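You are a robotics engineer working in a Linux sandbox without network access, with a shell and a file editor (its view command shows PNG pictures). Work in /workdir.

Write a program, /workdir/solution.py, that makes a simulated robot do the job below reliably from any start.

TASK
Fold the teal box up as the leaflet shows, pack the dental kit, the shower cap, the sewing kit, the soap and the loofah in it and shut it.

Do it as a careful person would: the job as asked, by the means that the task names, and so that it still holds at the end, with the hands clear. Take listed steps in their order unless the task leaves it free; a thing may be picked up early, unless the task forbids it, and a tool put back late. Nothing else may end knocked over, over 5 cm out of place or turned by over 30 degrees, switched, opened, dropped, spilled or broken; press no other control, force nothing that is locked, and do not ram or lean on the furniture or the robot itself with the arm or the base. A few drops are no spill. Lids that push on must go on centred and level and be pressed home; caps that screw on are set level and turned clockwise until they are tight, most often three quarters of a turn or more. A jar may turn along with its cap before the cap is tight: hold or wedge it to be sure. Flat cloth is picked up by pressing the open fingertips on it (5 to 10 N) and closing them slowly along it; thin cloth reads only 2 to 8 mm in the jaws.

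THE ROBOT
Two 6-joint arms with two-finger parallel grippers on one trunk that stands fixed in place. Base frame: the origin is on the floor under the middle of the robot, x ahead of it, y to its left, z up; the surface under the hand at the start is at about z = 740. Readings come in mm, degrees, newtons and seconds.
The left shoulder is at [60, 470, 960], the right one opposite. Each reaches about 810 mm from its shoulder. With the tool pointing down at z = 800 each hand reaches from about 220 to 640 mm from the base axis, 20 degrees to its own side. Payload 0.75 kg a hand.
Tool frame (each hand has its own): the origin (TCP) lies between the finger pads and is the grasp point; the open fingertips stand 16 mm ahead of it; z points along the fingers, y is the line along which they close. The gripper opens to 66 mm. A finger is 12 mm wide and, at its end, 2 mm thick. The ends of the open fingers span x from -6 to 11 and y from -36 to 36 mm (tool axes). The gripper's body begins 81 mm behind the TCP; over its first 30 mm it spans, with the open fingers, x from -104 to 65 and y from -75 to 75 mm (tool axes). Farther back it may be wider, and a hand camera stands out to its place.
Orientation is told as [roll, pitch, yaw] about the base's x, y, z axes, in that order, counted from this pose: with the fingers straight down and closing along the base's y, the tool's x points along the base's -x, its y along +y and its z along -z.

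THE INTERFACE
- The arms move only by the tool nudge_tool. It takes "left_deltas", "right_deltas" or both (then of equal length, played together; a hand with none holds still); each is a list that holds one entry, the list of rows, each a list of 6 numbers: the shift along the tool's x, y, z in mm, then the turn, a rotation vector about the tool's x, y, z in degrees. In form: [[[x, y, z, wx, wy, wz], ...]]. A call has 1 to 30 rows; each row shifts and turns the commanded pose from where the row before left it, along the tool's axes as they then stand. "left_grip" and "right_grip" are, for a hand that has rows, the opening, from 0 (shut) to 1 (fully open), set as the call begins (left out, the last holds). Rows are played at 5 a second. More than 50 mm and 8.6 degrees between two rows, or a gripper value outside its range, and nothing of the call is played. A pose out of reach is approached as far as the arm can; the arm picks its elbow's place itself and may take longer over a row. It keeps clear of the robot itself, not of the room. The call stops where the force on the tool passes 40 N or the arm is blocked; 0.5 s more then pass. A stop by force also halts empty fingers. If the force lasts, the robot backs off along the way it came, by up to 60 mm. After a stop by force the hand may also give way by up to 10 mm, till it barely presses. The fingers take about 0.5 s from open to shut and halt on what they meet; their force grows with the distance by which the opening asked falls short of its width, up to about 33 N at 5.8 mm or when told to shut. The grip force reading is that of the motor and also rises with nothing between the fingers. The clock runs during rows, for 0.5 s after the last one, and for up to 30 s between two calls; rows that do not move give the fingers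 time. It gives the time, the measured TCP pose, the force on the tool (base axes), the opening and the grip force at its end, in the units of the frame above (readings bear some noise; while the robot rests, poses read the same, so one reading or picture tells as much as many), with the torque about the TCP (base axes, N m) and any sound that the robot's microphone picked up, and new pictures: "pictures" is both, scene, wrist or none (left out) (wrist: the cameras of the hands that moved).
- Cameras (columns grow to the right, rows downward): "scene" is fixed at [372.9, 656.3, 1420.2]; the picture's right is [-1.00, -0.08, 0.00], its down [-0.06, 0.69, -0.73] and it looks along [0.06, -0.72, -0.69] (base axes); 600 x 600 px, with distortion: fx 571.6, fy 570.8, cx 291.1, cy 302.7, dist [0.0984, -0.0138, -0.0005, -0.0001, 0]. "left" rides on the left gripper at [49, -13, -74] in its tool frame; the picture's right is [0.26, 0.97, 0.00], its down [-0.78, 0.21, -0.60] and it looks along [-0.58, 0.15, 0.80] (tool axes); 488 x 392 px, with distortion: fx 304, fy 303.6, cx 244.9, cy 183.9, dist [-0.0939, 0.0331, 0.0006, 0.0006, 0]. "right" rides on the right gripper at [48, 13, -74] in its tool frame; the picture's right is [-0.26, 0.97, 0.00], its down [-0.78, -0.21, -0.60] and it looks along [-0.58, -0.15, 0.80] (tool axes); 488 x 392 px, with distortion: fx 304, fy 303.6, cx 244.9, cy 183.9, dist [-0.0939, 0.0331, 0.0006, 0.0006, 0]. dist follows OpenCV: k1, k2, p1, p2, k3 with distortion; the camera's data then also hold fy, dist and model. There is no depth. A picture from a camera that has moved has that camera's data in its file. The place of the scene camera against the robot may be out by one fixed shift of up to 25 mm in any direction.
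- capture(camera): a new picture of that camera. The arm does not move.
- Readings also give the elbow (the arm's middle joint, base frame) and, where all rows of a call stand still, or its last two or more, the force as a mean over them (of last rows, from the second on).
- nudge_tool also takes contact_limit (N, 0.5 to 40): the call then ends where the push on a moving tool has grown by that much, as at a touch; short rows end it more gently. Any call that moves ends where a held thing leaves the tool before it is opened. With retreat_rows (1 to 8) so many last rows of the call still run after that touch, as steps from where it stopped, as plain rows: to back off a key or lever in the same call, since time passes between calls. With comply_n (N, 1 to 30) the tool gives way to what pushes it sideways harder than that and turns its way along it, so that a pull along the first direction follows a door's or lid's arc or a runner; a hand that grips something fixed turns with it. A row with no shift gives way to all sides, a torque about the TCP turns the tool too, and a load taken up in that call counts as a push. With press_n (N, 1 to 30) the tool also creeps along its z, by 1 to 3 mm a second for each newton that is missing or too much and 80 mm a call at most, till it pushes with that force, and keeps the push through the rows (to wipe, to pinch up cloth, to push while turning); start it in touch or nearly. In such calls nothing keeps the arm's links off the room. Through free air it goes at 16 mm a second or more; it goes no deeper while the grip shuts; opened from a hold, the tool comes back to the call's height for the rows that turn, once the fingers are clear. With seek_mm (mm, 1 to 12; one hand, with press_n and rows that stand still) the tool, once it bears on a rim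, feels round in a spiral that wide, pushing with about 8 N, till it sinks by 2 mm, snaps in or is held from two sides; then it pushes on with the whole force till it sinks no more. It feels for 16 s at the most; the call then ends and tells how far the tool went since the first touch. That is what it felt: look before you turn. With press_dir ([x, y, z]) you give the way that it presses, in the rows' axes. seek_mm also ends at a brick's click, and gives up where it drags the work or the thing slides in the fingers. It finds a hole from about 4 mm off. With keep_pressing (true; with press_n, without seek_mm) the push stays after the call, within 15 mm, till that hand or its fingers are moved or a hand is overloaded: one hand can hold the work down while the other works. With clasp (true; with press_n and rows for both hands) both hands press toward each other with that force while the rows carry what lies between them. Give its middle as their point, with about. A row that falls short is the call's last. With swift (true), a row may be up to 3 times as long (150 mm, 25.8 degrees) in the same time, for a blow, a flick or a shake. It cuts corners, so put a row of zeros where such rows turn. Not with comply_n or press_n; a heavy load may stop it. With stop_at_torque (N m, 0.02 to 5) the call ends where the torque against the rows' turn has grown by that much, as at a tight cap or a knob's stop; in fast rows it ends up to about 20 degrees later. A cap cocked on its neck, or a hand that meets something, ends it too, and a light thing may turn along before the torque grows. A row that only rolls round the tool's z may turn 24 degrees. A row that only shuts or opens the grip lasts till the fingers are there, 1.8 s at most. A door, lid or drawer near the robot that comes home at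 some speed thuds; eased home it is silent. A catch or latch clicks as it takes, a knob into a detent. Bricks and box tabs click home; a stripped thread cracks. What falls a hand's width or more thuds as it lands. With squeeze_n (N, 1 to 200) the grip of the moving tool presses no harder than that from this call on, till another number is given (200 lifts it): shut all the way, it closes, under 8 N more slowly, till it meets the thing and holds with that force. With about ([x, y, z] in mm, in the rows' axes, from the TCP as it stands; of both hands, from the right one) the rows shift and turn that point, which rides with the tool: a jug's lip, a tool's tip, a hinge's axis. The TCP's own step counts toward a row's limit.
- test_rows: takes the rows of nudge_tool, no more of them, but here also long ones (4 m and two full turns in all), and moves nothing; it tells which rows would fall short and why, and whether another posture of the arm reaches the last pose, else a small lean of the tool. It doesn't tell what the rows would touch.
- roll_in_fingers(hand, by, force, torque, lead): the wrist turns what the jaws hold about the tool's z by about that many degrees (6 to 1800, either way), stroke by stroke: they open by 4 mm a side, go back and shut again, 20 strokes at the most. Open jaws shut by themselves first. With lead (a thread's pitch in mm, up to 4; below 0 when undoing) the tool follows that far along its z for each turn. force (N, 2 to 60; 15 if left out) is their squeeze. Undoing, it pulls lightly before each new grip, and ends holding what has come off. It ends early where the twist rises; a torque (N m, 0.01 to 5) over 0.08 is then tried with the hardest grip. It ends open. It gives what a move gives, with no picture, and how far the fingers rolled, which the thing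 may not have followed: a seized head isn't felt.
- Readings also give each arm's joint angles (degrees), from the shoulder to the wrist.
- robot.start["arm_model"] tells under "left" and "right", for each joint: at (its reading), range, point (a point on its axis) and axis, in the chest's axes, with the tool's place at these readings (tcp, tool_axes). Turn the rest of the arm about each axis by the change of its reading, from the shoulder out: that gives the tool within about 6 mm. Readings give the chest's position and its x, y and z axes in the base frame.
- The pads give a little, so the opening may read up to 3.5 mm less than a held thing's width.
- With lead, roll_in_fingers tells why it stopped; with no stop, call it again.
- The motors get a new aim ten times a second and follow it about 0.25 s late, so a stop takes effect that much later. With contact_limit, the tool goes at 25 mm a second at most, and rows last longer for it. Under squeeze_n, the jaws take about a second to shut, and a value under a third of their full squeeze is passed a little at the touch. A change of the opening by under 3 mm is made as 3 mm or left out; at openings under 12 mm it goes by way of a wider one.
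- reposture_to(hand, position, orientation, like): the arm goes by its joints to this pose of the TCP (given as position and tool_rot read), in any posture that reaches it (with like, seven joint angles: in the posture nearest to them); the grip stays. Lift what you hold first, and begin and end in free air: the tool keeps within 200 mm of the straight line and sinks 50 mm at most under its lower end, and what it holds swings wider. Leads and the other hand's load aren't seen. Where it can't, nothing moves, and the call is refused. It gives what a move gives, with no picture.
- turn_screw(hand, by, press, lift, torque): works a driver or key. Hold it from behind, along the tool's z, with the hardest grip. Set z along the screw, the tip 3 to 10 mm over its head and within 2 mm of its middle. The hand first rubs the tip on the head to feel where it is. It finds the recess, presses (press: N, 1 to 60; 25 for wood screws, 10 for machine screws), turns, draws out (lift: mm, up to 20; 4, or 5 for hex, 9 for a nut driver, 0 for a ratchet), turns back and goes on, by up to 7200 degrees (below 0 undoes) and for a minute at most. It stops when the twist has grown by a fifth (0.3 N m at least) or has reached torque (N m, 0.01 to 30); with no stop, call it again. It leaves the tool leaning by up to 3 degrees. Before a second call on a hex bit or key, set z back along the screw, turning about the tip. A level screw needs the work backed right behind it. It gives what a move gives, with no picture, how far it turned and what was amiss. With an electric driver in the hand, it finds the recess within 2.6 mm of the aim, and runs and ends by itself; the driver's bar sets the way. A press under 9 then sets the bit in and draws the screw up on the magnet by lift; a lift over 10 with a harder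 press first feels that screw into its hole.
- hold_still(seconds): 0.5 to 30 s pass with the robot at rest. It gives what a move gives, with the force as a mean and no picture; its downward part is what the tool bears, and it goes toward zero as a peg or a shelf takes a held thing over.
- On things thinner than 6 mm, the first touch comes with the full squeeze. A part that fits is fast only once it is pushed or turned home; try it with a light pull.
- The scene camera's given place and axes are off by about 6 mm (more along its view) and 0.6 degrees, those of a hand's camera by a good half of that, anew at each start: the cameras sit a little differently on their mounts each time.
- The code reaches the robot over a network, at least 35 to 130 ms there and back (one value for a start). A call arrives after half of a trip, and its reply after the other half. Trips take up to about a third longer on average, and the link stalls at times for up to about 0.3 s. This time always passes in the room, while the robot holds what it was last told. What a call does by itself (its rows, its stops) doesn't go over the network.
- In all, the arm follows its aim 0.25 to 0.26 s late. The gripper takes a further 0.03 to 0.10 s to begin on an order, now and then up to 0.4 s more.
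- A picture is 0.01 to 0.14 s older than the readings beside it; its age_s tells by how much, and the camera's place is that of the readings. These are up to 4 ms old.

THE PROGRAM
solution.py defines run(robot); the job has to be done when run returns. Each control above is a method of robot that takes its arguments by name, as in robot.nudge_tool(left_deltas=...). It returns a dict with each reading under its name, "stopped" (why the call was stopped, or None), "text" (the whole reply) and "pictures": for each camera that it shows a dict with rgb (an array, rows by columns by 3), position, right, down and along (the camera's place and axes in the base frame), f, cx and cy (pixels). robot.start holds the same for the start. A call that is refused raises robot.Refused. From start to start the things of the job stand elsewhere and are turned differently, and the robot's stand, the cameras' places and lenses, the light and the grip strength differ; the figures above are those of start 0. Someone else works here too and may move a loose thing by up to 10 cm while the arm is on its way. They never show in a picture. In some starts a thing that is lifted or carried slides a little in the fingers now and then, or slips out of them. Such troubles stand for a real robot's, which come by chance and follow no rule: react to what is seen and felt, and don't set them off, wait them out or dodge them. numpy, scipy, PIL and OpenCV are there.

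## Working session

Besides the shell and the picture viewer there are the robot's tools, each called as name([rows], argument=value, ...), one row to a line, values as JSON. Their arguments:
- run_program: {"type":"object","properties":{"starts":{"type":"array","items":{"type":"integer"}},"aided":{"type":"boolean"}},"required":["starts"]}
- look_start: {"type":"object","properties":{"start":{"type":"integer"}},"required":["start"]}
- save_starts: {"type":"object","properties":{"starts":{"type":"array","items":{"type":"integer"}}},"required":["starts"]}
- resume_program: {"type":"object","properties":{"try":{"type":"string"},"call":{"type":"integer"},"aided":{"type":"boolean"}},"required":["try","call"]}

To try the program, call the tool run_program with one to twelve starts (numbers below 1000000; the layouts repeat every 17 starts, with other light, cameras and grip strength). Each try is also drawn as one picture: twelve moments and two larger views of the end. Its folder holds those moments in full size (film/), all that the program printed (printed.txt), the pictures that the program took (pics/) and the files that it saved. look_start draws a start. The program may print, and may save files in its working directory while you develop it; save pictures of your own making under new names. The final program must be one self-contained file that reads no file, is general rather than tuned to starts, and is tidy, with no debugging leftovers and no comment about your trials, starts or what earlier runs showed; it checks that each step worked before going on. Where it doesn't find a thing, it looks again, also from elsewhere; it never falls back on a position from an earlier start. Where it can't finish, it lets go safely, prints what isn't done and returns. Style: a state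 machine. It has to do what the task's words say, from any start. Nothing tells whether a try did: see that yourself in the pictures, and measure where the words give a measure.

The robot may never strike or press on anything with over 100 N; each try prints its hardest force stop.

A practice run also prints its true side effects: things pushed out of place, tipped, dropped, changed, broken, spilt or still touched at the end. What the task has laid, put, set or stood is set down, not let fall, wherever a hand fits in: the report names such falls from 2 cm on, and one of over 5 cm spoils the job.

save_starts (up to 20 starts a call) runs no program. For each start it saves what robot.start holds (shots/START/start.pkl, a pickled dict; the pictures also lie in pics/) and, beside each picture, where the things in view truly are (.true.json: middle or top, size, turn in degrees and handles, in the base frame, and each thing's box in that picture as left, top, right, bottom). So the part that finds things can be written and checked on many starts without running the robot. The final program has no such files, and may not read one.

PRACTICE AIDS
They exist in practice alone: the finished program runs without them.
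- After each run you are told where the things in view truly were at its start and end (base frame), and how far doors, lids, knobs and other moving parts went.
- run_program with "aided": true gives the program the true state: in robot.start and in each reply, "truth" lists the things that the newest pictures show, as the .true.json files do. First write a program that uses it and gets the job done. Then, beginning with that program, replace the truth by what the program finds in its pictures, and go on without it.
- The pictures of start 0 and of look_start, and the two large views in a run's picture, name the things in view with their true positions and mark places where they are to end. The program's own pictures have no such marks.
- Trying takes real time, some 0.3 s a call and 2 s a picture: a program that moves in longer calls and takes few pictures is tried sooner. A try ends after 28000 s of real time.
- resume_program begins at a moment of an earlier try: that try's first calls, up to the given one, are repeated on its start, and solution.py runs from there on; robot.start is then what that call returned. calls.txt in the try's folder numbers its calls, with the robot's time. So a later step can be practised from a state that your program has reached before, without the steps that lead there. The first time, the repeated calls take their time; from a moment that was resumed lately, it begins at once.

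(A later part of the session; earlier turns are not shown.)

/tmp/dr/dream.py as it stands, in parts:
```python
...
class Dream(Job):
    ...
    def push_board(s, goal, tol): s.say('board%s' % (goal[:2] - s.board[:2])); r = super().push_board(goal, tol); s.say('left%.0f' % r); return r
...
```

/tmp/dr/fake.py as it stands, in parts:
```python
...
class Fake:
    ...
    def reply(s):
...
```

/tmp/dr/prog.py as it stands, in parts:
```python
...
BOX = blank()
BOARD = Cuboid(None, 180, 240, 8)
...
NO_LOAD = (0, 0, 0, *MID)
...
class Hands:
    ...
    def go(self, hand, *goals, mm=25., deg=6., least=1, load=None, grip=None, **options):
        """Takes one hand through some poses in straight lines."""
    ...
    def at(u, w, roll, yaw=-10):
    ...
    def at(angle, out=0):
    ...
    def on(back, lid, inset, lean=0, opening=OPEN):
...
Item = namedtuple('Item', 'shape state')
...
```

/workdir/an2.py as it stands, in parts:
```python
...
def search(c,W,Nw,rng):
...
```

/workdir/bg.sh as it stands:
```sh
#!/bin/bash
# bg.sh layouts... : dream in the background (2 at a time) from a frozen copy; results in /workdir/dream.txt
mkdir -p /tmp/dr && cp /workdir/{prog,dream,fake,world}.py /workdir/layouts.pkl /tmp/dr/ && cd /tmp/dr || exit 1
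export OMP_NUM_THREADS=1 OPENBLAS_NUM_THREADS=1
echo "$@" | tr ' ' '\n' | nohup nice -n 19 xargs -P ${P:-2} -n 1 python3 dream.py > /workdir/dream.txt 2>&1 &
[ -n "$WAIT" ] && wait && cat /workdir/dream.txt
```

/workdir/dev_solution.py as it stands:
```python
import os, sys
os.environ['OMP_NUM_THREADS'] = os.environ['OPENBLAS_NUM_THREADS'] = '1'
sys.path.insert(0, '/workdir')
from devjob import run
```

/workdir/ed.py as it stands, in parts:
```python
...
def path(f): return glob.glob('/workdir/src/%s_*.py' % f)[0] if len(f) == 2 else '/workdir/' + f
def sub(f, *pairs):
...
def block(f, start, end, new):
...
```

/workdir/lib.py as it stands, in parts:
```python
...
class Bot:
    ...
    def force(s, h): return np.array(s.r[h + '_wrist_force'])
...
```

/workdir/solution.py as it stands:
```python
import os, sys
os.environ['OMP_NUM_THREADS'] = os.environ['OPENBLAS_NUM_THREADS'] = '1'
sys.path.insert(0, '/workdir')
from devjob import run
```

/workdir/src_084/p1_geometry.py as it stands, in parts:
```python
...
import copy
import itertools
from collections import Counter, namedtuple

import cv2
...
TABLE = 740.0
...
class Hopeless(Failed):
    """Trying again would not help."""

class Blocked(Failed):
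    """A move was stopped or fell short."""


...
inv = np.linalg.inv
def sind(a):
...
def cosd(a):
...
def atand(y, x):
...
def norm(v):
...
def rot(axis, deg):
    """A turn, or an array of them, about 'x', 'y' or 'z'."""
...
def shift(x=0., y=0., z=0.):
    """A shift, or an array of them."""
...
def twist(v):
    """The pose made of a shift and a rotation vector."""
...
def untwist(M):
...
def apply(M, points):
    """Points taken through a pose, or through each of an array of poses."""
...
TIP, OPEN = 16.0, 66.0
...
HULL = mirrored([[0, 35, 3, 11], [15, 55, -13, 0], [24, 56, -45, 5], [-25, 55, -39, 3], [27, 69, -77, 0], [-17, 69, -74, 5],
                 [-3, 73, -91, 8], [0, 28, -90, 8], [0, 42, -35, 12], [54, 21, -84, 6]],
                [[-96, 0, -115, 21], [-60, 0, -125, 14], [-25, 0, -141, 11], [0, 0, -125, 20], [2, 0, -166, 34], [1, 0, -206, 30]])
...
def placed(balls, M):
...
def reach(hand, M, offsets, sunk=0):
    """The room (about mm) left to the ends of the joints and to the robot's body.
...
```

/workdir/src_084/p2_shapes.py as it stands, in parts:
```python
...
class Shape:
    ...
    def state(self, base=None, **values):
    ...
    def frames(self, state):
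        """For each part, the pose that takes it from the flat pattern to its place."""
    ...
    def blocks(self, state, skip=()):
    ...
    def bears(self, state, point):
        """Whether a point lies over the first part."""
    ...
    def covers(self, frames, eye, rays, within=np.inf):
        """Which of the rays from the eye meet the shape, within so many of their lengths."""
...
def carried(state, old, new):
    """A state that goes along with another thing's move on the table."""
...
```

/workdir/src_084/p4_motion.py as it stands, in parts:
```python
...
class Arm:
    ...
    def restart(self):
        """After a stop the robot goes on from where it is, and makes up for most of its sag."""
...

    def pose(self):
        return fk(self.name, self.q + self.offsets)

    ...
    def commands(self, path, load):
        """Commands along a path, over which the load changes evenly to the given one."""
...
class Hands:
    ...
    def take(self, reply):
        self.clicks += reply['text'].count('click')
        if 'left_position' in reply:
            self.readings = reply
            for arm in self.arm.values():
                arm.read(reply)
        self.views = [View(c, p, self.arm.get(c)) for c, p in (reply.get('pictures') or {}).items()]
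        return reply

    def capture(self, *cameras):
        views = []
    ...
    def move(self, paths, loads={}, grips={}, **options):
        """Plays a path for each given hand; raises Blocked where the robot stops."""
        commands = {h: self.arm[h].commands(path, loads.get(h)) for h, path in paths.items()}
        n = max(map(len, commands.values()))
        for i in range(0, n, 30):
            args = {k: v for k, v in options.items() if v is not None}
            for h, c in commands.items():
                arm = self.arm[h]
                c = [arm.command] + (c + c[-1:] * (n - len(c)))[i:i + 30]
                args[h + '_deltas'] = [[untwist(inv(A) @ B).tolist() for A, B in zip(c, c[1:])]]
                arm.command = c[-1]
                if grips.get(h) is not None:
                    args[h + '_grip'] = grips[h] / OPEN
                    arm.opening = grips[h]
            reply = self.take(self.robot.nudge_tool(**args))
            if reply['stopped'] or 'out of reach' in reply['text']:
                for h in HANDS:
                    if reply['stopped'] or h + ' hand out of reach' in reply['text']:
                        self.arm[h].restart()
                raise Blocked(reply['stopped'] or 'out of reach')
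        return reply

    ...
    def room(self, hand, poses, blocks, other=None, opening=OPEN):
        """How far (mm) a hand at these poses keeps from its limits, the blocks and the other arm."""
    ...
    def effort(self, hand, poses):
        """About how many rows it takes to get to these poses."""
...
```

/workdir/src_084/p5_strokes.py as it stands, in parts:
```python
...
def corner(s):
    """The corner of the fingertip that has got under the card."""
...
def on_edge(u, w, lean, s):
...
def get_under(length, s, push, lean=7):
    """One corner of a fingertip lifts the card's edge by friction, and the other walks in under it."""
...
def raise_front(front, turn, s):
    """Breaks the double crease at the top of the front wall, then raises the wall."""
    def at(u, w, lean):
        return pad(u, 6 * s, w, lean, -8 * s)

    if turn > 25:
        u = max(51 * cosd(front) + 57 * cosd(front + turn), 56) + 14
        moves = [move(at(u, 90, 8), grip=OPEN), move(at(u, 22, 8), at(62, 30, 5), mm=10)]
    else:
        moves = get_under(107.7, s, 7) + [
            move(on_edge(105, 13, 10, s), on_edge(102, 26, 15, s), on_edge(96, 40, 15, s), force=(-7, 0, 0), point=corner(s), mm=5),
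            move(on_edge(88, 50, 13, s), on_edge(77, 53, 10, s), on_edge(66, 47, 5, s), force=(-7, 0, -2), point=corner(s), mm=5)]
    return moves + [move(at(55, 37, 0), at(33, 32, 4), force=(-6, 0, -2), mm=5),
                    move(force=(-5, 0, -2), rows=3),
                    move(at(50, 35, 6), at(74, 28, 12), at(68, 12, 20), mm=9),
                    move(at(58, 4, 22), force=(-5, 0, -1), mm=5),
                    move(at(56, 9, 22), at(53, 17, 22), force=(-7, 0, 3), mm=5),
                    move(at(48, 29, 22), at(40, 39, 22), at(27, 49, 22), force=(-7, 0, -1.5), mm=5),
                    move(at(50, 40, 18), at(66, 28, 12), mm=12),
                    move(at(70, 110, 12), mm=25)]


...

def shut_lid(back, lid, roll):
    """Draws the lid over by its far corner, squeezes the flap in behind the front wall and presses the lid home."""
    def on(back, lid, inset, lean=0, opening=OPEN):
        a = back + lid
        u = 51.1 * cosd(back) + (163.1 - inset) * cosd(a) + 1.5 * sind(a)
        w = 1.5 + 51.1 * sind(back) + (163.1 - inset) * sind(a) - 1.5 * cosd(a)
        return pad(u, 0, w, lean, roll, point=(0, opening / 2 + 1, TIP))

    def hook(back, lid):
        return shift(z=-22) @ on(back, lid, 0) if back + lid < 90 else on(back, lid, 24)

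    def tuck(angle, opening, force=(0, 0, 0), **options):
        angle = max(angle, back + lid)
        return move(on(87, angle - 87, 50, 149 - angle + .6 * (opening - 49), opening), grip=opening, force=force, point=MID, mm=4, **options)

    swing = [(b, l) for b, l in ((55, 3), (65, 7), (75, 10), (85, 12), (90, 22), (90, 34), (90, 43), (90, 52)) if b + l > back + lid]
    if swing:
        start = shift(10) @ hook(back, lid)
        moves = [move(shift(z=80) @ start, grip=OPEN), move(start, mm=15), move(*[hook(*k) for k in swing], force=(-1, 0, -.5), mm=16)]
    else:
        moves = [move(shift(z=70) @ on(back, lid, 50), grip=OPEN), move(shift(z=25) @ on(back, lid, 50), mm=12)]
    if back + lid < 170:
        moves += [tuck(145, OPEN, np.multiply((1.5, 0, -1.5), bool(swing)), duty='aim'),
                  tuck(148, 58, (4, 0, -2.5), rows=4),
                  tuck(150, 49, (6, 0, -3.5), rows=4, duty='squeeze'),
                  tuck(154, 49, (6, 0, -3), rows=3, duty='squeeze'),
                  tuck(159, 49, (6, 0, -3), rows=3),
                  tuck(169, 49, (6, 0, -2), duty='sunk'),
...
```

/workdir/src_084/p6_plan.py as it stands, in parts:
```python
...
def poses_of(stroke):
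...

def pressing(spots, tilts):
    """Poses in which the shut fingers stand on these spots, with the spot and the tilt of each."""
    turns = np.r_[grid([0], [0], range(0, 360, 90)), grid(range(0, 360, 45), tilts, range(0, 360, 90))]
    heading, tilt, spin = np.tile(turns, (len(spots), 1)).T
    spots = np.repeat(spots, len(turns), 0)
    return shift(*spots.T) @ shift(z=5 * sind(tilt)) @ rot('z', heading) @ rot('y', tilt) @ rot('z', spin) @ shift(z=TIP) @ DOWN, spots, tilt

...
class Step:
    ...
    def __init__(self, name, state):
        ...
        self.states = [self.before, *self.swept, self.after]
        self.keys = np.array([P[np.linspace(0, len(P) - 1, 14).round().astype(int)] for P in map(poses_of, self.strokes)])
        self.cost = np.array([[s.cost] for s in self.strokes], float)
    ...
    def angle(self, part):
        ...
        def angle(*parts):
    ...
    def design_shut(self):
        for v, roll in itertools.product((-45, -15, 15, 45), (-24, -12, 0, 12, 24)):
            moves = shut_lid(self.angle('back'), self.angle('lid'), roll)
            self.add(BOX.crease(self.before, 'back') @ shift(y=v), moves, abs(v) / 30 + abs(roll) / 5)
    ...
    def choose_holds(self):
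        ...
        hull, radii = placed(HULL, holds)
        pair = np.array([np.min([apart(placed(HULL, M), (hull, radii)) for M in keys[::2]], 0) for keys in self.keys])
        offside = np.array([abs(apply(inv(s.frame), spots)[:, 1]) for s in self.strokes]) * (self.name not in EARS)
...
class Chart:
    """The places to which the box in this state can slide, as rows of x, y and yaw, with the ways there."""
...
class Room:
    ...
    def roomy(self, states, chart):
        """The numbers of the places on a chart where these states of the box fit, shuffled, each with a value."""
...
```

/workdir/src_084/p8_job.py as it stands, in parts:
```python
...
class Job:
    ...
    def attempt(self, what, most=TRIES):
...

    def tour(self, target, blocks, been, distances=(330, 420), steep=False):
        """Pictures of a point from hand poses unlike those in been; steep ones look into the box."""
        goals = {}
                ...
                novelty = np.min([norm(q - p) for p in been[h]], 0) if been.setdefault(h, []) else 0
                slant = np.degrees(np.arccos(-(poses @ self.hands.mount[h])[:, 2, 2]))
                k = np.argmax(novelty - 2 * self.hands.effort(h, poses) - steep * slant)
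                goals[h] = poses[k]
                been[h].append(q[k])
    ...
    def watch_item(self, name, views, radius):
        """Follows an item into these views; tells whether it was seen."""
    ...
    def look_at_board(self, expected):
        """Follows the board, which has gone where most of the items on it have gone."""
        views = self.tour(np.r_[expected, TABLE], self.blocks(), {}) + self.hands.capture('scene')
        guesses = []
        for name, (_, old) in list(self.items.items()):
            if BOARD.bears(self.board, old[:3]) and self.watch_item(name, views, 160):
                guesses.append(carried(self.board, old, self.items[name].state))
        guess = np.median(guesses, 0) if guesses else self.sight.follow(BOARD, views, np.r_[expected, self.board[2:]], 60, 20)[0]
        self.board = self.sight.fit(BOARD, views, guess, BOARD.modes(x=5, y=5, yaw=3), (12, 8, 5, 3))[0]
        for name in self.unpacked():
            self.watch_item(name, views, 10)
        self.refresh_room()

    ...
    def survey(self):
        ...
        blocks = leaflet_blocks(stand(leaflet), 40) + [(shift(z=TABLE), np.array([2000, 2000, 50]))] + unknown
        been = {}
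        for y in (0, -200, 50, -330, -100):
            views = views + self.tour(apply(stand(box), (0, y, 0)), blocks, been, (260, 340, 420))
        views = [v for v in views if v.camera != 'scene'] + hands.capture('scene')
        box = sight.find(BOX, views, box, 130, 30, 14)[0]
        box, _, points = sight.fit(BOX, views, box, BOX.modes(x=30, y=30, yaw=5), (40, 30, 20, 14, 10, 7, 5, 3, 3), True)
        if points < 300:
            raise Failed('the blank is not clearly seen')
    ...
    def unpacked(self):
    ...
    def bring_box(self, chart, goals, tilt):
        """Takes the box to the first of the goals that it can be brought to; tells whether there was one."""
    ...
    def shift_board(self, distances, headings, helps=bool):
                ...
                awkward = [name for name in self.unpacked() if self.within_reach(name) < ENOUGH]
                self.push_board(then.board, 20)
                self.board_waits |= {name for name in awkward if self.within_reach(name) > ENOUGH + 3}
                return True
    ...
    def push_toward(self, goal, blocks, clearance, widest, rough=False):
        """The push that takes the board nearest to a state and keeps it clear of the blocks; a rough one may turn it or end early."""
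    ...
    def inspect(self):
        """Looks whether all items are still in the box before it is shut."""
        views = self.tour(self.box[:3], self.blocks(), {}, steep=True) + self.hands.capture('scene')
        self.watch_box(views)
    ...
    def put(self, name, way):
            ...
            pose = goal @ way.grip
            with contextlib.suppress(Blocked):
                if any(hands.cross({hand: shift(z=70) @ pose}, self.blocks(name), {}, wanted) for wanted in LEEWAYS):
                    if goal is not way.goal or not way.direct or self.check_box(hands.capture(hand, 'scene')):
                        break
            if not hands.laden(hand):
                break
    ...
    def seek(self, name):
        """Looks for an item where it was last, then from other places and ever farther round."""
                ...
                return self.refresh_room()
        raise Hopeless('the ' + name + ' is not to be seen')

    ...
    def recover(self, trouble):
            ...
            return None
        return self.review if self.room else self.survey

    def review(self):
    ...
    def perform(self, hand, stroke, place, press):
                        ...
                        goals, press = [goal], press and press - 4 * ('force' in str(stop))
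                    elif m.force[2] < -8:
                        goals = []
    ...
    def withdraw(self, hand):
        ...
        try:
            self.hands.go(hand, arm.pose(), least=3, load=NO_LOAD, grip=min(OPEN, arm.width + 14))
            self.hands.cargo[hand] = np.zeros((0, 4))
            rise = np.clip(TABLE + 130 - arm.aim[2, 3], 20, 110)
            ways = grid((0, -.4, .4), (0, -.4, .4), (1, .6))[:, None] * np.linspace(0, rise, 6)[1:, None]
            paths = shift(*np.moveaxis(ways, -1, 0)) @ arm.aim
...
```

```bash
cd /workdir && cat src/p3_vision.py; sed -n 100,118p src/p1_geometry.py; sed -n 135,218p src/p1_geometry.py
```

```text
# ------------------------------------------------------------------ seeing

def hulls(mask):
    """The mask with each patch filled out to its convex hull, over lettering."""
    filled = np.zeros(mask.shape, np.uint8)
    joined = cv2.morphologyEx(np.uint8(mask), cv2.MORPH_CLOSE, np.ones((5, 5)))
    for patch in cv2.findContours(joined, cv2.RETR_EXTERNAL, cv2.CHAIN_APPROX_SIMPLE)[0]:
        cv2.fillConvexPoly(filled, cv2.convexHull(patch), 1)
    return filled > 0


def grown(seeds, mask):
    """The seeds with those patches of the mask that consist of them to a good part."""
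    _, labels = cv2.connectedComponents(np.uint8(seeds | mask), connectivity=4)
    share = np.bincount(labels.ravel(), seeds.ravel()) / np.maximum(np.bincount(labels.ravel()), 1)
    return seeds | (share > .12)[labels]


class View:
    """A picture freed of its lens's distortion."""

    def __init__(self, camera, picture, arm=None):
        self.camera = camera
        self.K = np.array([[picture['f'], 0, picture['cx']], [0, picture.get('fy', picture['f']), picture['cy']], [0, 0, 1.]])
        rgb = cv2.undistort(np.ascontiguousarray(picture['rgb']), self.K, np.array(picture.get('dist', np.zeros(5)), float))
        self.rgb = cv2.GaussianBlur(rgb.astype(np.float32), (0, 0), .7)
        self.given = rigid(picture['position'], np.column_stack([picture[k] for k in ('right', 'down', 'along')]))
        if arm:
            self.q, self.mount = arm.q, inv(arm.reported) @ self.given
        self.maps = {}

    def pose(self, errors):
        """Where the camera truly is, given the errors of its mount (6) and of its arm's joints (6)."""
        if self.camera == 'scene':
            return self.given @ twist(errors)
        return fk(self.camera, self.q + errors[6:]) @ self.mount @ twist(errors)

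    def project(self, pose, points):
        p = (points - pose[:3, 3]) @ (pose[:3, :3] @ self.K.T)
        return p[..., :2] / np.maximum(p[..., 2:], 1e-3)

    def painted(self, paint):
        """How strongly each pixel shows the paint, and its verdict: 1 this paint, -1 another, about 0 if it cannot be told."""
        if paint not in self.maps:
            hue, saturation, value = cv2.split(cv2.cvtColor(self.rgb, cv2.COLOR_RGB2HSV))
            warm = self.rgb[..., 0] - self.rgb[..., 2]
            coloured = saturation * value > .25 * value + 5
            if paint is None:
                strength, mine = -value, (value < 110) & (warm > .22 * value + 2)
            else:
                strength = self.rgb @ np.float32(cosd(paint.hue - np.array([0, 120, 240])) * 2 / 3)
                mine = (abs(wrap(hue - paint.hue)) < paint.slack) & (saturation * value > paint.saturation * value + 4)
            other = (value > 110) | (warm > .2 * value + 2) | coloured
            if paint and paint.glossy:
                mine = grown(mine, (abs(wrap(hue - paint.hue)) < paint.slack) & (saturation > paint.saturation * np.interp(value, (170, 220), (1, .4))))
                other = np.where(other & (value < 230), 1, .2) * ~hulls(mine)
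            self.maps[paint] = strength, np.where(mine, 1, -1. * other).astype(np.float32)
        return self.maps[paint]

    def warmth(self):
        """How yellow each pixel is; not a number on things that are dark or cold in colour."""
        warmth = np.log((self.rgb[..., 0] + 5) / (self.rgb[..., 2] + 5))
        return np.where((self.rgb.max(-1) > 70) & (warmth > 0), warmth, np.nan)

    def edges(self, paint, pose, points, out, search):
        """The paint's borders near these silhouette points: which have one, where it is, and its normal (shorter from close by)."""
        strength, verdict = self.painted(paint)
        at = self.project(pose, points)
        normal = self.project(pose, points + .1 * out) - at
        coarse = np.clip(300 / norm(points - pose[:3, 3]), 1, 3)[:, None]
        normal *= coarse / (norm(normal)[:, None] + 1e-9)
        steps = np.arange(-search - 3, search + 3.1, .5)
        n = np.flatnonzero(((at > 0) & (at < verdict.shape[::-1])).all(1))
        x, y = np.moveaxis(at[n, None] + steps[:, None] * normal[n, None], -1, 0)
        s, v = map_coordinates(strength, [y, x], order=1), map_coordinates(verdict, [y, x], order=0)
        fall = s[:, 4:-8] - s[:, 8:-4]
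        good = (v[:, :-12] > 0) & (v[:, 12:] < 0) & (fall > 6)
        good[:, 1:-1] &= (fall[:, 1:-1] >= fall[:, :-2]) & (fall[:, 1:-1] >= fall[:, 2:])
        good[:, [0, -1]] = False
        k = np.where(good, fall / (1 + abs(steps[6:-6]) / search), 0).argmax(1)
        found = np.flatnonzero(k)
        n, k = n[found], k[found]
        a, b, c = (fall[found, k + i] for i in (-1, 0, 1))
        offset = steps[k + 6] + .25 * (a - c) / (a - 2 * b + c - 1e-6)
        return n, at[n] + offset[:, None] * normal[n], normal[n] / coarse[n] ** 2


class Sight:
    """Finds things in views, and the errors of the cameras' places along with them."""
    MOUNT, JOINTS, STAND = [4, 4, 7, .4, .4, .4], [1.5, .5, .5, 2, 2, 2], [15, 15, 15, .7, .7, .7]
    PRIOR = {'left': np.r_[MOUNT, JOINTS], 'right': np.r_[MOUNT, JOINTS], 'scene': np.array(STAND)}

    def __init__(self):
        self.errors = {camera: 0. * prior for camera, prior in self.PRIOR.items()}
        self.screen = None

    def pose(self, view):
        return view.pose(self.errors[view.camera])

    def unscreened(self, shape, eye, points):
        """Which of these points of an item are not hidden by the box, whose frames are the screen."""
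        if shape not in ITEMS.values():
            return np.ones(len(points), bool)
        return ~BOX.covers(self.screen, eye, points - eye, .995)

    def match(self, judge, views, samples, state, radius, turn, step):
        """Tries places around a state; samples(state, eye) gives points where judge(view) should be high, and where low."""
        best = None
        for step in (step, step / 3):
            size = max(norm(np.concatenate(samples(state, self.pose(views[0])[:3, 3]))[:, :2] - state[:2]).mean(), step)
            turns = np.linspace(-turn, turn, 2 * int(np.ceil(np.radians(turn) * size / step)) + 1)
            shifts = np.c_[grid(*[np.arange(-(radius // step), radius // step + 1) * step] * 2, [0])]
            score = np.zeros((len(turns), len(shifts)), np.float32)
            for view in views:
                pose = self.pose(view)
                blur = .4 * step * view.K[0, 0] / max(norm(state[:3] - pose[:3, 3]), 250)
                verdict = cv2.GaussianBlur(judge(view), (0, 0), blur)
                P = pose[:3, :3] @ view.K.T
                moved = np.float32((shifts + state[:3] - pose[:3, 3]) @ P)
                for sign, points in zip((1, -1), samples(state, pose[:3, 3])):
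                    points = points[::1 + len(points) // 60] - state[:3]
                    for i, turned in enumerate(np.float32(apply(rot('z', turns), points) @ P)):
                        x, y, z = (moved[:, None, k] + turned[:, k] for k in range(3))
                        z = np.maximum(z, 1e-3)
                        score[i] += sign * cv2.remap(verdict, x / z, y / z, cv2.INTER_NEAREST).mean(1)
            i, j = np.unravel_index(score.argmax(), score.shape)
            state, best = state.copy(), score[i, j]
            state[:2] += shifts[j, :2]
            state[3] += turns[i]
            radius, turn = step, min(turn, np.degrees(step / size))
        return state, best

    def find(self, shape, views, state, radius, turn, step):
        """The rough place of a shape within this radius and turn of a state, and how well it matches."""
        def samples(s, eye):
            frames = shape.frames(s)
            n, out = shape.silhouette(frames, eye)
            points = shape.rim_points(frames)[n]
            return points - .8 * step * out, points + .8 * step * out
        return self.match(lambda view: view.painted(shape.paint)[1], views, samples, state, radius, turn, step)

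    def find_leaflet(self, views, state, radius, turn):
        face = [apply(LEAFLET_FACE, np.c_[p, np.zeros(len(p))]) for p in (LEAFLET_INK, LEAFLET_PAPER)]
        return self.match(lambda view: view.painted(LEAFLET_PAINT)[1], views, lambda s, eye: [apply(stand(s), p) for p in face], state, radius, turn, 9)

    def find_desk(self, views, state, things):
        """The table's middle and its heading away from the robot; things are the outlines of what lies on it."""
        def covered(view):
            mask = np.zeros(view.rgb.shape[:2], np.uint8)
            for points in things:
                cv2.fillConvexPoly(mask, cv2.convexHull(np.int32(np.clip(view.project(self.pose(view), points), -9999, 9999))), 1)
            return mask

        def beside(view):
            return view.warmth()[cv2.dilate(covered(view), np.ones((61, 61))) > covered(view)]

        def judge(view):
            """High on the table, and low on walls and floor, which are yellower."""
            table = np.nanmedian(np.concatenate([beside(v) for v in views if v.camera == view.camera]))
            return np.float32(np.where(covered(view), .1, np.nan_to_num(np.clip(table + .15 - view.warmth(), -.25, .15))))

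        def rim(half):
            return np.c_[np.r_[grid((-1, 1), np.linspace(-.95, .95, 15)), grid(np.linspace(-.95, .95, 14), (-1, 1))] * half, np.zeros(58)]

        for radius, turn, step in ((200, 35, 24), (12, 1, 6)):
            state = self.match(judge, views, lambda s, eye: [apply(stand(s), rim(DESK + d)) for d in (-step - 8, step + 8)], state, radius, turn, step)[0]
        return state

    def fit(self, shape, views, state, modes, searches, calibrate=False):
        """Fits a shape's silhouettes to the pictures, changing its state along the given modes.

        Gives the state, the share of each mode's uncertainty that remains, and the number of rim points that agree.
        """
        cameras = list(self.errors) if calibrate else []
        z = np.concatenate([np.zeros(len(modes))] + [self.errors[c] / self.PRIOR[c] for c in cameras])
        cuts = np.cumsum([len(modes)] + [len(self.errors[c]) for c in cameras])

        def model(z):
            parts = np.split(z, cuts)
            errors = {**self.errors, **{c: e * self.PRIOR[c] for c, e in zip(cameras, parts[1:])}}
            frames = shape.frames(state + parts[0] @ modes)
            return frames, shape.rim_points(frames), [view.pose(errors[view.camera]) for view in views], errors

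        def misses(z):
            _, points, poses, _ = model(z)
            return np.concatenate([((view.project(pose, points[n]) - at) * normal).sum(1)
                                   for view, pose, (n, at, normal) in zip(views, poses, seen)])

        for search in searches:
            frames, points, poses, _ = model(z)
            seen = []
            for view, pose in zip(views, poses):
                n, out = shape.silhouette(frames, pose[:3, 3])
                shown = self.unscreened(shape, pose[:3, 3], points[n] + 2 * out)
                found, at, normal = view.edges(shape.paint, pose, points[n[shown]], out[shown], search)
                seen.append((n[shown][found], at, normal))
            r = misses(z)
            J = np.column_stack([(misses(z + dz) - r) / .01 for dz in .01 * np.eye(len(z))])
            step = 0 * z
            for _ in range(6):
                weight = .3 / (1 + ((r + J @ step) / max(search / 4, .7)) ** 2) / max(search / 4, 1)
                H = J.T @ (weight[:, None] * J) + np.eye(len(z))
                step = -np.linalg.solve(H, J.T @ (weight * r) + z)
            z = z + step
        self.errors = model(z)[3]
        return state + z[:len(modes)] @ modes, np.sqrt(np.diag(inv(H)))[:len(modes)], int((abs(r + J @ step) < 1.5).sum())

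    def follow(self, shape, views, state, radius, turn, bends=[]):
        """Where a shape is now: near its last place, unless it fits clearly better elsewhere within the radius."""
        step = min(14, shape.outlines[0].max() / 3)
        fits = [self.fit(shape, views, guess, shape.modes(x=8, y=8, yaw=4) + bends, (24, 16, 10, 6, 4, 3))
                for guess in (state, self.find(shape, views, state, radius, turn, step)[0])]
        near, far = self.agreement(shape, views, [f[0] for f in fits])
        return fits[int(far > near + max(.03 * abs(near), 2))]

    def agreement(self, shape, views, states):
        """For each state, the pixels of the shape's paint that it covers, less those of other colours."""
        scores = np.zeros(len(states))
        for view in views:
            pose, verdict = self.pose(view), view.painted(shape.paint)[1][2::6, 2::6]
            y, x = np.nonzero(verdict)
            rays = np.c_[6 * x + 2, 6 * y + 2, np.ones(len(x))] @ (pose[:3, :3] @ inv(view.K)).T
            level = pose[:3, 3] + rays * (states[0][2] + shape.thick - pose[2, 3]) / np.minimum(rays[:, 2:], -.01)
            weight = np.clip((pose[2, 3] - TABLE - 50) / 220, .2, 1) ** 2 * self.unscreened(shape, pose[:3, 3], level)
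            scores += [weight * verdict[y, x] @ shape.covers(shape.frames(s), pose[:3, 3], rays) for s in states]
        return scores
def line(A, B, mm=25., deg=6., least=1):
    """Poses from A (left out) to B in equal steps."""
    d = untwist(inv(A) @ B)
    n = max(least, int(np.ceil(max(norm(d[:3]) / mm, norm(d[3:]) / deg) - 1e-9)))
    return [A @ twist(d * (i + 1) / n) for i in range(n)]


def gap(balls, blocks):
    """The least distance between balls (centres, radii) and blocks (pose, half sizes)."""
    centres, radii = balls
    least = np.full(centres.shape[:-2], 99.)
    for pose, half in blocks:
        d = abs((centres - pose[:3, 3]) @ pose[:3, :3]) - half
        deepest = np.maximum(np.maximum(d[..., 0], d[..., 1]), d[..., 2])
        least = np.minimum(least, (np.where(deepest < 0, deepest, norm(np.maximum(d, 0))) - radii).min(-1))
    return least


# ------------------------------------------------------------------ the arms
HULL = mirrored([[0, 35, 3, 11], [15, 55, -13, 0], [24, 56, -45, 5], [-25, 55, -39, 3], [27, 69, -77, 0], [-17, 69, -74, 5],
                 [-3, 73, -91, 8], [0, 28, -90, 8], [0, 42, -35, 12], [54, 21, -84, 6]],
                [[-96, 0, -115, 21], [-60, 0, -125, 14], [-25, 0, -141, 11], [0, 0, -125, 20], [2, 0, -166, 34], [1, 0, -206, 30]])


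def hand_balls(opening):
    """Balls over the hand itself at this opening."""
    w = opening / 2
    return mirrored([[0, w + 2, 7, 7], [0, w + 4, -12, 11], [0, w + 8, -35, 17], [0, w + 12, -58, 23], [0, 60, -90, 17],
                     [0, 28, -92, 18], [46, 13, -88, 19]],
                    [[-86, 0, -120, 28], [-45, 0, -125, 22], [0, 0, -125, 38], [0, 0, -165, 36], [0, 0, -205, 42]])


def placed(balls, M):
    return apply(M, balls[:, :3]), balls[:, 3]


def solve(hand, M):
    """Joint angles, elbow and wrist for tool poses."""
    wrist = M[..., :3, 3] - HAND * M[..., :3, 2]
    w = wrist - SHOULDER[hand]
    head = np.arctan2(w[..., 1], w[..., 0])
    bend = np.arccos(np.clip((norm(w) ** 2 - UPPER_ARM ** 2 - FOREARM ** 2) / (2 * UPPER_ARM * FOREARM), -1, 1))
    up = np.arctan2(norm(w[..., :2]), w[..., 2]) - np.arctan2(FOREARM * np.sin(bend), UPPER_ARM + FOREARM * np.cos(bend))
    c, s = np.cos(head)[..., None], np.sin(head)[..., None]
    elbow = SHOULDER[hand] + UPPER_ARM * np.concatenate([np.sin(up)[..., None] * c, np.sin(up)[..., None] * s, np.cos(up)[..., None]], -1)
    out, Y = c * M[..., 0, :3] + s * M[..., 1, :3], c * M[..., 1, :3] - s * M[..., 0, :3]
    c, s = np.cos(up + bend)[..., None], np.sin(up + bend)[..., None]
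    X, Z = c * out - s * M[..., 2, :3], s * out + c * M[..., 2, :3]
    q = np.stack([head, up, bend, np.arctan2(Y[..., 2], X[..., 2]), np.arccos(np.clip(Z[..., 2], -1, 1)), np.arctan2(Z[..., 1], -Z[..., 0])], -1)
    return np.degrees(q) + [0, -ELBOW_SET, ELBOW_SET, 0, 0, 0], elbow, wrist


def ik(hand, M):
    return solve(hand, M)[0]


def links(hand, q):
    """The frames of waist, elbow, forearm, wrist and tool at these joint angles."""
    q = np.moveaxis(np.asarray(q, float), -1, 0)
    waist = shift(*SHOULDER[hand]) @ rot('z', q[0])
    elbow = waist @ rot('y', q[1] + ELBOW_SET) @ shift(z=UPPER_ARM)
    fore = elbow @ rot('y', q[2] - ELBOW_SET) @ shift(z=FOREARM) @ rot('z', q[3])
    wrist = fore @ rot('y', q[4])
    return waist, elbow, fore, wrist, wrist @ rot('z', q[5]) @ shift(z=HAND)


def fk(hand, q):
    return links(hand, q)[-1]


def arm_balls(hand, M, balls=HULL):
    """Balls over hand, forearm and upper arm."""
    _, elbow, wrist = solve(hand, M)
    t = np.arange(1, 7)[:, None] / 6
    fore = wrist[..., None, :] + t * (elbow - wrist)[..., None, :]
    upper = elbow[..., None, :] + t[:4] * (SHOULDER[hand] - elbow)[..., None, :]
    return np.concatenate([apply(M, balls[:, :3]), fore, upper], -2), np.r_[balls[:, 3], [33] * 5, 48, [38] * 4]


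def reach(hand, M, offsets, sunk=0):
    """The room (about mm) left to the ends of the joints and to the robot's body.

    The joints are off by the offsets, and the command of a hand that presses is sunk below its pose.
    """
    q, _, wrist = solve(hand, M)
    q, span = q - offsets, norm(wrist - SHOULDER[hand])
    joints = np.minimum.reduce([596 - span, span - 170, 3 * (67.5 - q[..., 1]), 3 * (150 - abs(q[..., 3])),
                                3 * (121 - q[..., 4]), 3 * (q[..., 4] - 12), 3 * (167 - abs(q[..., 5]))])
    body = np.array(gap(placed(HULL, shift(z=-sunk) @ M), BODY) + 8)
    near = (joints > -10) & (body > 0) & (body < 60)
    body[near] = np.minimum(body[near], gap(placed(HULL, shift(z=-sunk) @ fk(hand, q[near])), BODY))
    return np.minimum(joints + 10, body)


def unbroken(hand, paths):
    """Whether the joints can follow these paths without a jump."""
    return (abs(np.diff(ik(hand, paths), axis=-2)) < 90).all((-1, -2))


def apart(first, second):
    """The room between two sets of balls, less what the robot keeps between its arms."""
    (A, a), (B, b) = first, second
    return (norm(A[..., :, None, :] - B[..., None, :, :]) - a[:, None] - b).min((-1, -2)) - 10
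```

```bash
cd /workdir && sed -n 50,70p src/p2_shapes.py; sed -n 125,195p src/p2_shapes.py
```

```text
        """The frame of a part's crease: on the parent's lower face, x across it and out, z up."""
        k = self.names.index(name)
        return self.frames(state)[self.parents[k]] @ self.hinges[k] @ shift(z=-self.thick / 2)

    def blocks(self, state, skip=()):
        return [(F @ shift(*(o.min(0) + o.max(0)) / 2, self.thick / 2), np.r_[np.ptp(o, axis=0), self.thick] / 2)
                for F, o, name in zip(self.frames(state), self.outlines, self.names) if name not in skip]

    def bears(self, state, point):
        """Whether a point lies over the first part."""
        return (abs(apply(inv(stand(state)), point)[:2]) < self.outlines[0].max(0)).all()

    def rim_points(self, frames):
        return np.einsum('nij,nj->ni', frames[self.part, :3, :3], self.rim) + frames[self.part, :3, 3]

    def covers(self, frames, eye, rays, within=np.inf):
        """Which of the rays from the eye meet the shape, within so many of their lengths."""
        start = np.einsum('kji,kj->ki', frames[:, :3, :3], eye - frames[:, :3, 3])[:, None]
        way = rays @ frames[:, :3, :3]
        far = (self.thick / 2 - start[..., 2:]) / (way[..., 2:] + 1e-12)
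        hit = start + far * way
        return n, across(np.cross(side[n], [0, 0, 1]), sight[n], side[n])


def blank():
    """The box's pattern: x to the right, y toward the lid, the origin under the middle of the base."""
    parts = {'base': (None, (0, 86.5, -90), span(101.5, -86.5, 86.5)),
             'front': ('base', (0, -86.5, -90), span(101.5, -86.5, -137.6)),
             'top': ('front', (0, -137.6, -90), span(98.5, -137.6, -144.4)),
             'inner': ('top', (0, -144.4, -90), span(98.5, -144.4, -194.3, 96.5)),
             'back': ('base', (0, 86.5, 90), span(101.5, 86.5, 137.6)),
             'lid': ('back', (0, 137.6, 90), span(97.5, 137.6, 300.7)),
             'flap': ('lid', (0, 300.7, 90), span(92, 300.7, 344, 80))}
    for name, s in (('right', 1), ('left', -1)):
        parts[name] = ('base', (101.5 * s, 0, 90 - 90 * s), [(x * s, y) for x in (101.5, 153) for y in (-83, 83)])
        for end, e in (('front', -1), ('back', 1)):
            outline = ((104.5, 83), (151, 83), (151, 122), (141, 143), (104.5, 143))
            parts[f'{name}_{end}_ear'] = (name, (101.5 * s, 83 * e, 90 * e), [(x * s, y * e) for x, y in outline])
        outline = ((97, 143), (105, 144), (118, 156), (131, 173), (140.3, 190), (140.3, 277), (97, 294.5))
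        parts[f'{name}_wing'] = ('lid', (97 * s, 233, 90 - 90 * s), [(x * s, y) for x, y in outline])
    return Shape(Paint(183, 22, .22, False), 3., parts)


def rockings(state):
    """The box lying on its base, and on its lid."""
    return [BOX.state(state, tilt=tilt) for tilt in (0, state[BOX.index('back')])]


def bends(state, locked):
    """The ways in which the creases of the box in this state may be off."""
    bent = {name: 8 for name in BOX.names[1:]
            if name not in locked and abs(state[BOX.index(name.split('_')[0] if 'ear' in name else name)]) > 5}
    linked = []
    if 20 < state[BOX.index('top')] + state[BOX.index('inner')] < 140:
        linked.append(BOX.modes(top=15, inner=-15))
    if state[4] and 'back' not in locked:
        linked.append(BOX.modes(tilt=bent.pop('back', 8), back=8))
    elif 'back' in bent:
        bent.setdefault('lid', 3)
    return BOX.modes(**bent) + list(map(sum, linked))


# A hue, how far it may be off, the least saturation, and whether it is a small glossy pack's.
Paint = namedtuple('Paint', 'hue slack saturation glossy', defaults=[True])

BOX = blank()
BOARD = Cuboid(None, 180, 240, 8)
ITEMS = {'dental kit': Cuboid(Paint(219, 16, .3), 150, 28, 20),
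         'shower cap': Cuboid(Paint(346, 22, .2), 50, 46, 20),
         'sewing kit': Cuboid(Paint(270, 25, .2), 56, 40, 17),
         'soap': Cuboid(Paint(103, 30, .22), 54, 40, 19),
         'loofah': Cuboid(Paint(30, 14, .55), 56, 38, 22)}

# The leaflet's face, with points on it that lie in its teal drawings and between them.
LEAFLET_FACE = shift(y=-96.5) @ rot('x', 60)
LEAFLET_PAINT = Paint(165, 42, .1, False)
LEAFLET_INK = [(x + d, y) for x, y in ((-101, 48), (101, 30), (101, 62), (-152, 142), (-54, 130), (52, 126), (152, 143),
                                       (-152, 218), (-52, 227), (52, 226), (152, 228)) for d in (-14, 14)]
LEAFLET_PAPER = [(x, y) for x in (-180, -25, 40, 170) for y in (25, 70)] + [(x, y) for x in (-100, 0, 100) for y in (115, 190, 280)]


DESK = np.array([415., 700.])


def walls(pose, distances):
    """Blocks for walls round a point, at a distance for each heading."""
    return [(pose @ rot('z', heading) @ shift(far + 500), np.array([500., 2000, 2000])) for heading, far in distances.items()]


def leaflet_blocks(pose, slack):
    return [(pose @ LEAFLET_FACE @ shift(y=150), np.array([210., 150, 0]) + slack),
            (pose @ shift(y=55, z=130), np.array([210., 42, 130]) + slack)]
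```

```bash
cd /workdir && sed -n 1,37p src/p1_geometry.py && cat > /tmp/e1.py <<'EOF'
import sys; sys.path.insert(0, '/workdir')
from ed import *
# 1 hook
sub('p5', 'def shut_lid(back, lid, roll):', 'def shut_lid(back, lid, flap, roll):',
'''        return shift(z=-22) @ on(back, lid, 0) if back + lid < 90 else on(back, lid, 24)
''', '''        depth, lean = np.interp(back + lid, (1, 8), (0, 22)), np.interp(back + lid, (10, 30), (18, 0))
        return shift(z=-depth) @ on(back, lid, 0, lean) if back + lid < 90 else on(back, lid, 24)
''',
'''((55, 3), (65, 7),''', '''((25, 0), (42, 0), (55, 3), (65, 7),''',
'''        start = shift(10) @ hook(back, lid)
        moves = [move(shift(z=80) @ start, grip=OPEN), move(start, mm=15), move(*[hook(*k) for k in swing], force=(-1, 0, -.5), mm=16)]
''', '''        start, out = hook(back, lid), np.interp(back + lid + flap, (45, 90, 150), (54, 24, 12))
        moves = [move(shift(out, 0, 80) @ start, grip=OPEN),
                 move(shift(out, 0, 22) @ start, shift(12) @ start, mm=15),
                 move(*[hook(*k) for k in swing], force=(-1, 0, -.5), mm=16)]
''')
sub('p6', "shut_lid(self.angle('back'), self.angle('lid'), roll)", "shut_lid(self.angle('back'), self.angle('lid'), self.angle('flap'), roll)")
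# 2 front
block('p5', '    if turn > 25:', "                    move(force=(-5, 0, -2), rows=3),", '''    u, w = 51 * cosd(front) + 57 * cosd(front + turn), 51 * sind(front) + 57 * sind(front + turn)
    arc = [on_edge(*k, s) for k in ((105, 13, 10), (102, 26, 8), (96, 40, 2), (88, 50, -6), (77, 53, -14), (66, 52, -18))]
    arc = rot('y', -np.clip(front - 12, 0, 15) * (turn < 45)) @ np.array(arc + [at(55, 47, -18), at(43, 39, -12), at(33, 32, 0)])
    if w > 16:
        tips = apply(arc[:6], corner(s))
        first = np.sum(atand(tips[1:, 2], tips[1:, 0]) < atand(w, u) - 3)
        start = shift(max(u - tips[first, 0], 0) + 16) @ arc[first]
        moves = [move(shift(z=60) @ start, grip=OPEN), move(start, mm=10)]
    else:
        first, moves = 0, get_under(107.7, s, 7)
    return moves + [move(*arc[first:3], force=(-7, 0, 0), point=corner(s), mm=5),
                    move(*arc[max(first, 3):6], force=(-7, 0, -2), point=corner(s), mm=5),
                    move(*arc[6:], force=(-6, 0, -2), mm=5),
''')
# 4 reach
sub('p1', 'import itertools\n', 'import itertools\nimport re\n', 'class Blocked(Failed):', '''class Hidden(Failed):
    """An item is not to be seen."""


class Blocked(Failed):''')
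sub('p4', '''    def pose(self):
''', '''    def fall_short(self, before, asked, mm):
        """A call ends with the first row that a hand cannot reach, so many mm short of it."""
        back = untwist(inv(asked) @ before)
        self.command, self.sure = asked @ twist(back * mm / max(norm(back[:3]), mm, 1)), False
        self.aim = self.pose()

    def pose(self):
''',
'''            for h, c in commands.items():
                arm = self.arm[h]
                c = [arm.command] + (c + c[-1:] * (n - len(c)))[i:i + 30]
''', '''            played = {h: [self.arm[h].command] + (c + c[-1:] * (n - len(c)))[i:i + 30] for h, c in commands.items()}
            for h, c in played.items():
                arm = self.arm[h]
''')
block('p4', "            if reply['stopped'] or 'out of reach'", "        return reply\n\n    def go", '''            if reply['stopped']:
                for arm in self.arm.values():
                    arm.restart()
                raise Blocked(reply['stopped'])
            short = re.search(r'(\\w+) hand out of reach.*?row (\\d+)(?:.*?short by ([\\d.]+))?', reply['text'])
            if short:
                for h, c in played.items():
                    self.arm[h].fall_short(*c[:int(short[2]) + 1][-2:], float(short[3] or 0) * (h == short[1]))
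                raise Blocked('out of reach')
''')
sub('p8', "                    elif m.force[2] < -8:", "                    elif m.force[2] < -8 or 'reach' in str(stop) and norm((arm.pose() - goal)[:3, 3]) < 12:",
'''        try:
            self.hands.go(hand, arm.pose(), least=3, load=NO_LOAD, grip=min(OPEN, arm.width + 14))
            self.hands.cargo[hand] = np.zeros((0, 4))
''', '''        with contextlib.suppress(Blocked):
            self.hands.go(hand, arm.pose(), least=3, load=NO_LOAD, grip=min(OPEN, arm.width + 14))
        self.hands.cargo[hand] = np.zeros((0, 4))
        try:
''')
sub('p6', '''def pressing(spots, tilts):''', '''def key_poses(stroke):
    """A few poses of a stroke, so that the hand is always near one of them."""
    poses, chosen = poses_of(stroke), [0]
    balls = placed(HULL, poses)[0]
    far = norm(balls[:, None] - balls).max(-1)
    while len(chosen) < 14:
        chosen.append(far[chosen].min(0).argmax())
    return poses[sorted(chosen)]


def pressing(spots, tilts):''',
"np.array([P[np.linspace(0, len(P) - 1, 14).round().astype(int)] for P in map(poses_of, self.strokes)])", "np.array([key_poses(stroke) for stroke in self.strokes])",
"for M in keys[::2]]", "for M in keys]")
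# 5 board
sub('p8', '''                self.push_board(then.board, 20)
''', '''                self.push_board(then.board, 35)
                if not (helps(self) and self.push_toward(self.board_home, [], 0, 15)):
                    self.push_board(then.board, 12)
''')
# 3 unseen
sub('p8', '''distances=(330, 420), steep=False):
        """Pictures of a point from hand poses unlike those in been; steep ones look into the box."""''',
'''distances=(330, 420), peering=False):
        """Pictures of a point from hand poses unlike those in been; peering ones look past the box, or steeply into it."""''',
'''                slant = np.degrees(np.arccos(-(poses @ self.hands.mount[h])[:, 2, 2]))
                k = np.argmax(novelty - 2 * self.hands.effort(h, poses) - steep * slant)
''', '''                score, cameras = novelty - 2 * self.hands.effort(h, poses), poses @ self.hands.mount[h]
                if peering:
                    score -= 150 * BOX.covers(BOX.frames(self.box), target + [0, 0, 15], cameras[:, :3, 3] - target)
                    score -= BOX.bears(self.box, target) * np.degrees(np.arccos(-cameras[:, 2, 2]))
                k = np.argmax(score)
''',
"self.tour(self.box[:3], self.blocks(), {}, steep=True)", "self.tour(self.box[:3], self.blocks(), {}, peering=True)",
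'''        views = self.tour(np.r_[expected, TABLE], self.blocks(), {}) + self.hands.capture('scene')
        guesses = []
        for name, (_, old) in list(self.items.items()):
            if BOARD.bears(self.board, old[:3]) and self.watch_item(name, views, 160):
                guesses.append(carried(self.board, old, self.items[name].state))
''', '''        views = self.tour(np.r_[expected, TABLE], self.blocks(), {}, peering=True) + self.hands.capture('scene')
        before, borne = self.board, {name: item for name, item in self.items.items() if BOARD.bears(self.board, item.state[:3])}
        seen = [name for name in borne if self.watch_item(name, views, 160)]
        guesses = [carried(before, borne[name].state, self.items[name].state) for name in seen]
''',
'''        for name in self.unpacked():
            self.watch_item(name, views, 10)
''', '''        self.items.update({name: Item(shape, carried(state, before, self.board)) for name, (shape, state) in borne.items() if name not in seen})
        for name in self.unpacked():
            self.watch_item(name, views, 10)
''',
'''        been = {}
        for radius in (120, 200, 400, 600):
            last = self.items[name].state[:3]
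            boxed = BOX.bears(self.box, last)
            views = self.tour(last if radius < 300 else (last + self.box[:3]) / 2, self.blocks(), been, steep=boxed) + self.hands.capture('scene')
            if boxed:
''', '''        been, views = {}, []
        for radius in (120, 200, 400, 600):
            last = self.items[name].state[:3]
            target = last if radius < 300 else (last + self.box[:3]) / 2
            views = views[-3:-1] + self.tour(target, self.blocks(), been, peering=True) + self.hands.capture('scene')
            if BOX.bears(self.box, last):
''',
"raise Hopeless('the ' + name + ' is not to be seen')", "raise Hidden('the ' + name + ' is not to be seen')",
'''        return self.review if self.room else self.survey
''', '''        return self.uncover if isinstance(trouble, Hidden) else self.review if self.room else self.survey

    def uncover(self):
        """Takes the box well away from its place, since it may hide an item."""
        self.attempt('finding an item', 3)
        chart = Chart(self.room, self.box)
        self.bring_box(chart, sorted(self.room.roomy([self.box], chart)[0], key=lambda k: abs(chart.far[k] - 200)), 0)
        for name in self.unpacked():
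            self.seek(name)
        return self.choose
''')
EOF
python3 /tmp/e1.py && ./build.sh && ls runs/085_start63/*.pkl | head -30; grep -n "^==" runs/085_start63/out.txt | head -30; grep -n "tour\|steep" dream.py
```

```text
"""Folds the teal mailer box, packs the five sundries into it and shuts it.

Lengths are in mm, angles in degrees, forces in N. Poses are 4x4 matrices.
"""
import contextlib
import copy
import itertools
from collections import Counter, namedtuple

import cv2
import numpy as np
from scipy.ndimage import map_coordinates
from scipy.sparse import csgraph, csr_matrix
from scipy.spatial import cKDTree
from scipy.spatial.transform import Rotation

TABLE = 740.0
HANDS = ('left', 'right')
OTHER = {'left': 'right', 'right': 'left'}


class Failed(Exception):
    """A step did not work out."""


class Hopeless(Failed):
    """Trying again would not help."""


class Blocked(Failed):
    """A move was stopped or fell short."""


# ------------------------------------------------------------------ geometry

inv = np.linalg.inv

runs/085_start63/job127.pkl
runs/085_start63/job139.pkl
runs/085_start63/job170.pkl
runs/085_start63/job194.pkl
runs/085_start63/job219.pkl
runs/085_start63/job244.pkl
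runs/085_start63/job25.pkl
runs/085_start63/job270.pkl
runs/085_start63/job304.pkl
runs/085_start63/job327.pkl
runs/085_start63/job350.pkl
runs/085_start63/job39.pkl
runs/085_start63/job73.pkl
runs/085_start63/rec.pkl
runs/085_start63/seen.pkl
1:== 0 t0 real0 survey
21:== 25 t42 real69 move_box
34:== 39 t88 real128 fold right left margin 15
62:== 73 t134 real187 move_box
63:== 73 t134 real197 make_room
129:== 118 t213 real276 review
144:== 127 t222 real292 move_box
153:== 139 t259 real348 fold left left margin 28
179:== 170 t302 real406 fold right_front_ear left margin 28
197:== 194 t334 real458 fold left_front_ear left margin 28
215:== 219 t370 real516 fold right_back_ear left margin 22
234:== 244 t406 real569 fold left_back_ear left margin 28
254:== 270 t447 real638 fold front left margin 21
282:== 304 t494 real719 fold front left margin 21
300:== 327 t518 real748 fold front left margin 20
318:== 350 t546 real783 fold front left margin 20
336:== end 373 t569 real817 ['left', 'left_back_ear', 'left_front_ear', 'right', 'right_back_ear', 'right_front_ear']
```

```bash
cd /workdir && echo '{"troubles": 8, "folds": 5, "real": 3600, "resume": ["085_start63/job270", "085_start63/job304"], "until": ["inner"]}' > cfg.json && cmp solution.py dev_solution.py; grep -n "calls\b" rec.py | head -5; (./bg.sh 0 1 2 3 4 5 6 7 8 9 10 11 12 13 14 15 16 >/dev/null 2>&1)
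```

```text
6:        s.robot, s.start, s.Refused, s.log, s.truth, s.calls, s.t0 = robot, robot.start, robot.Refused, [], {}, 0, time.time()
11:        s.log.append((s.calls, name, args, dict(r, pictures=pics), time.time() - s.t0))
14:            r = getattr(s.robot, name)(**args); s.calls += 1; s.keep(name, args, r); return r
```

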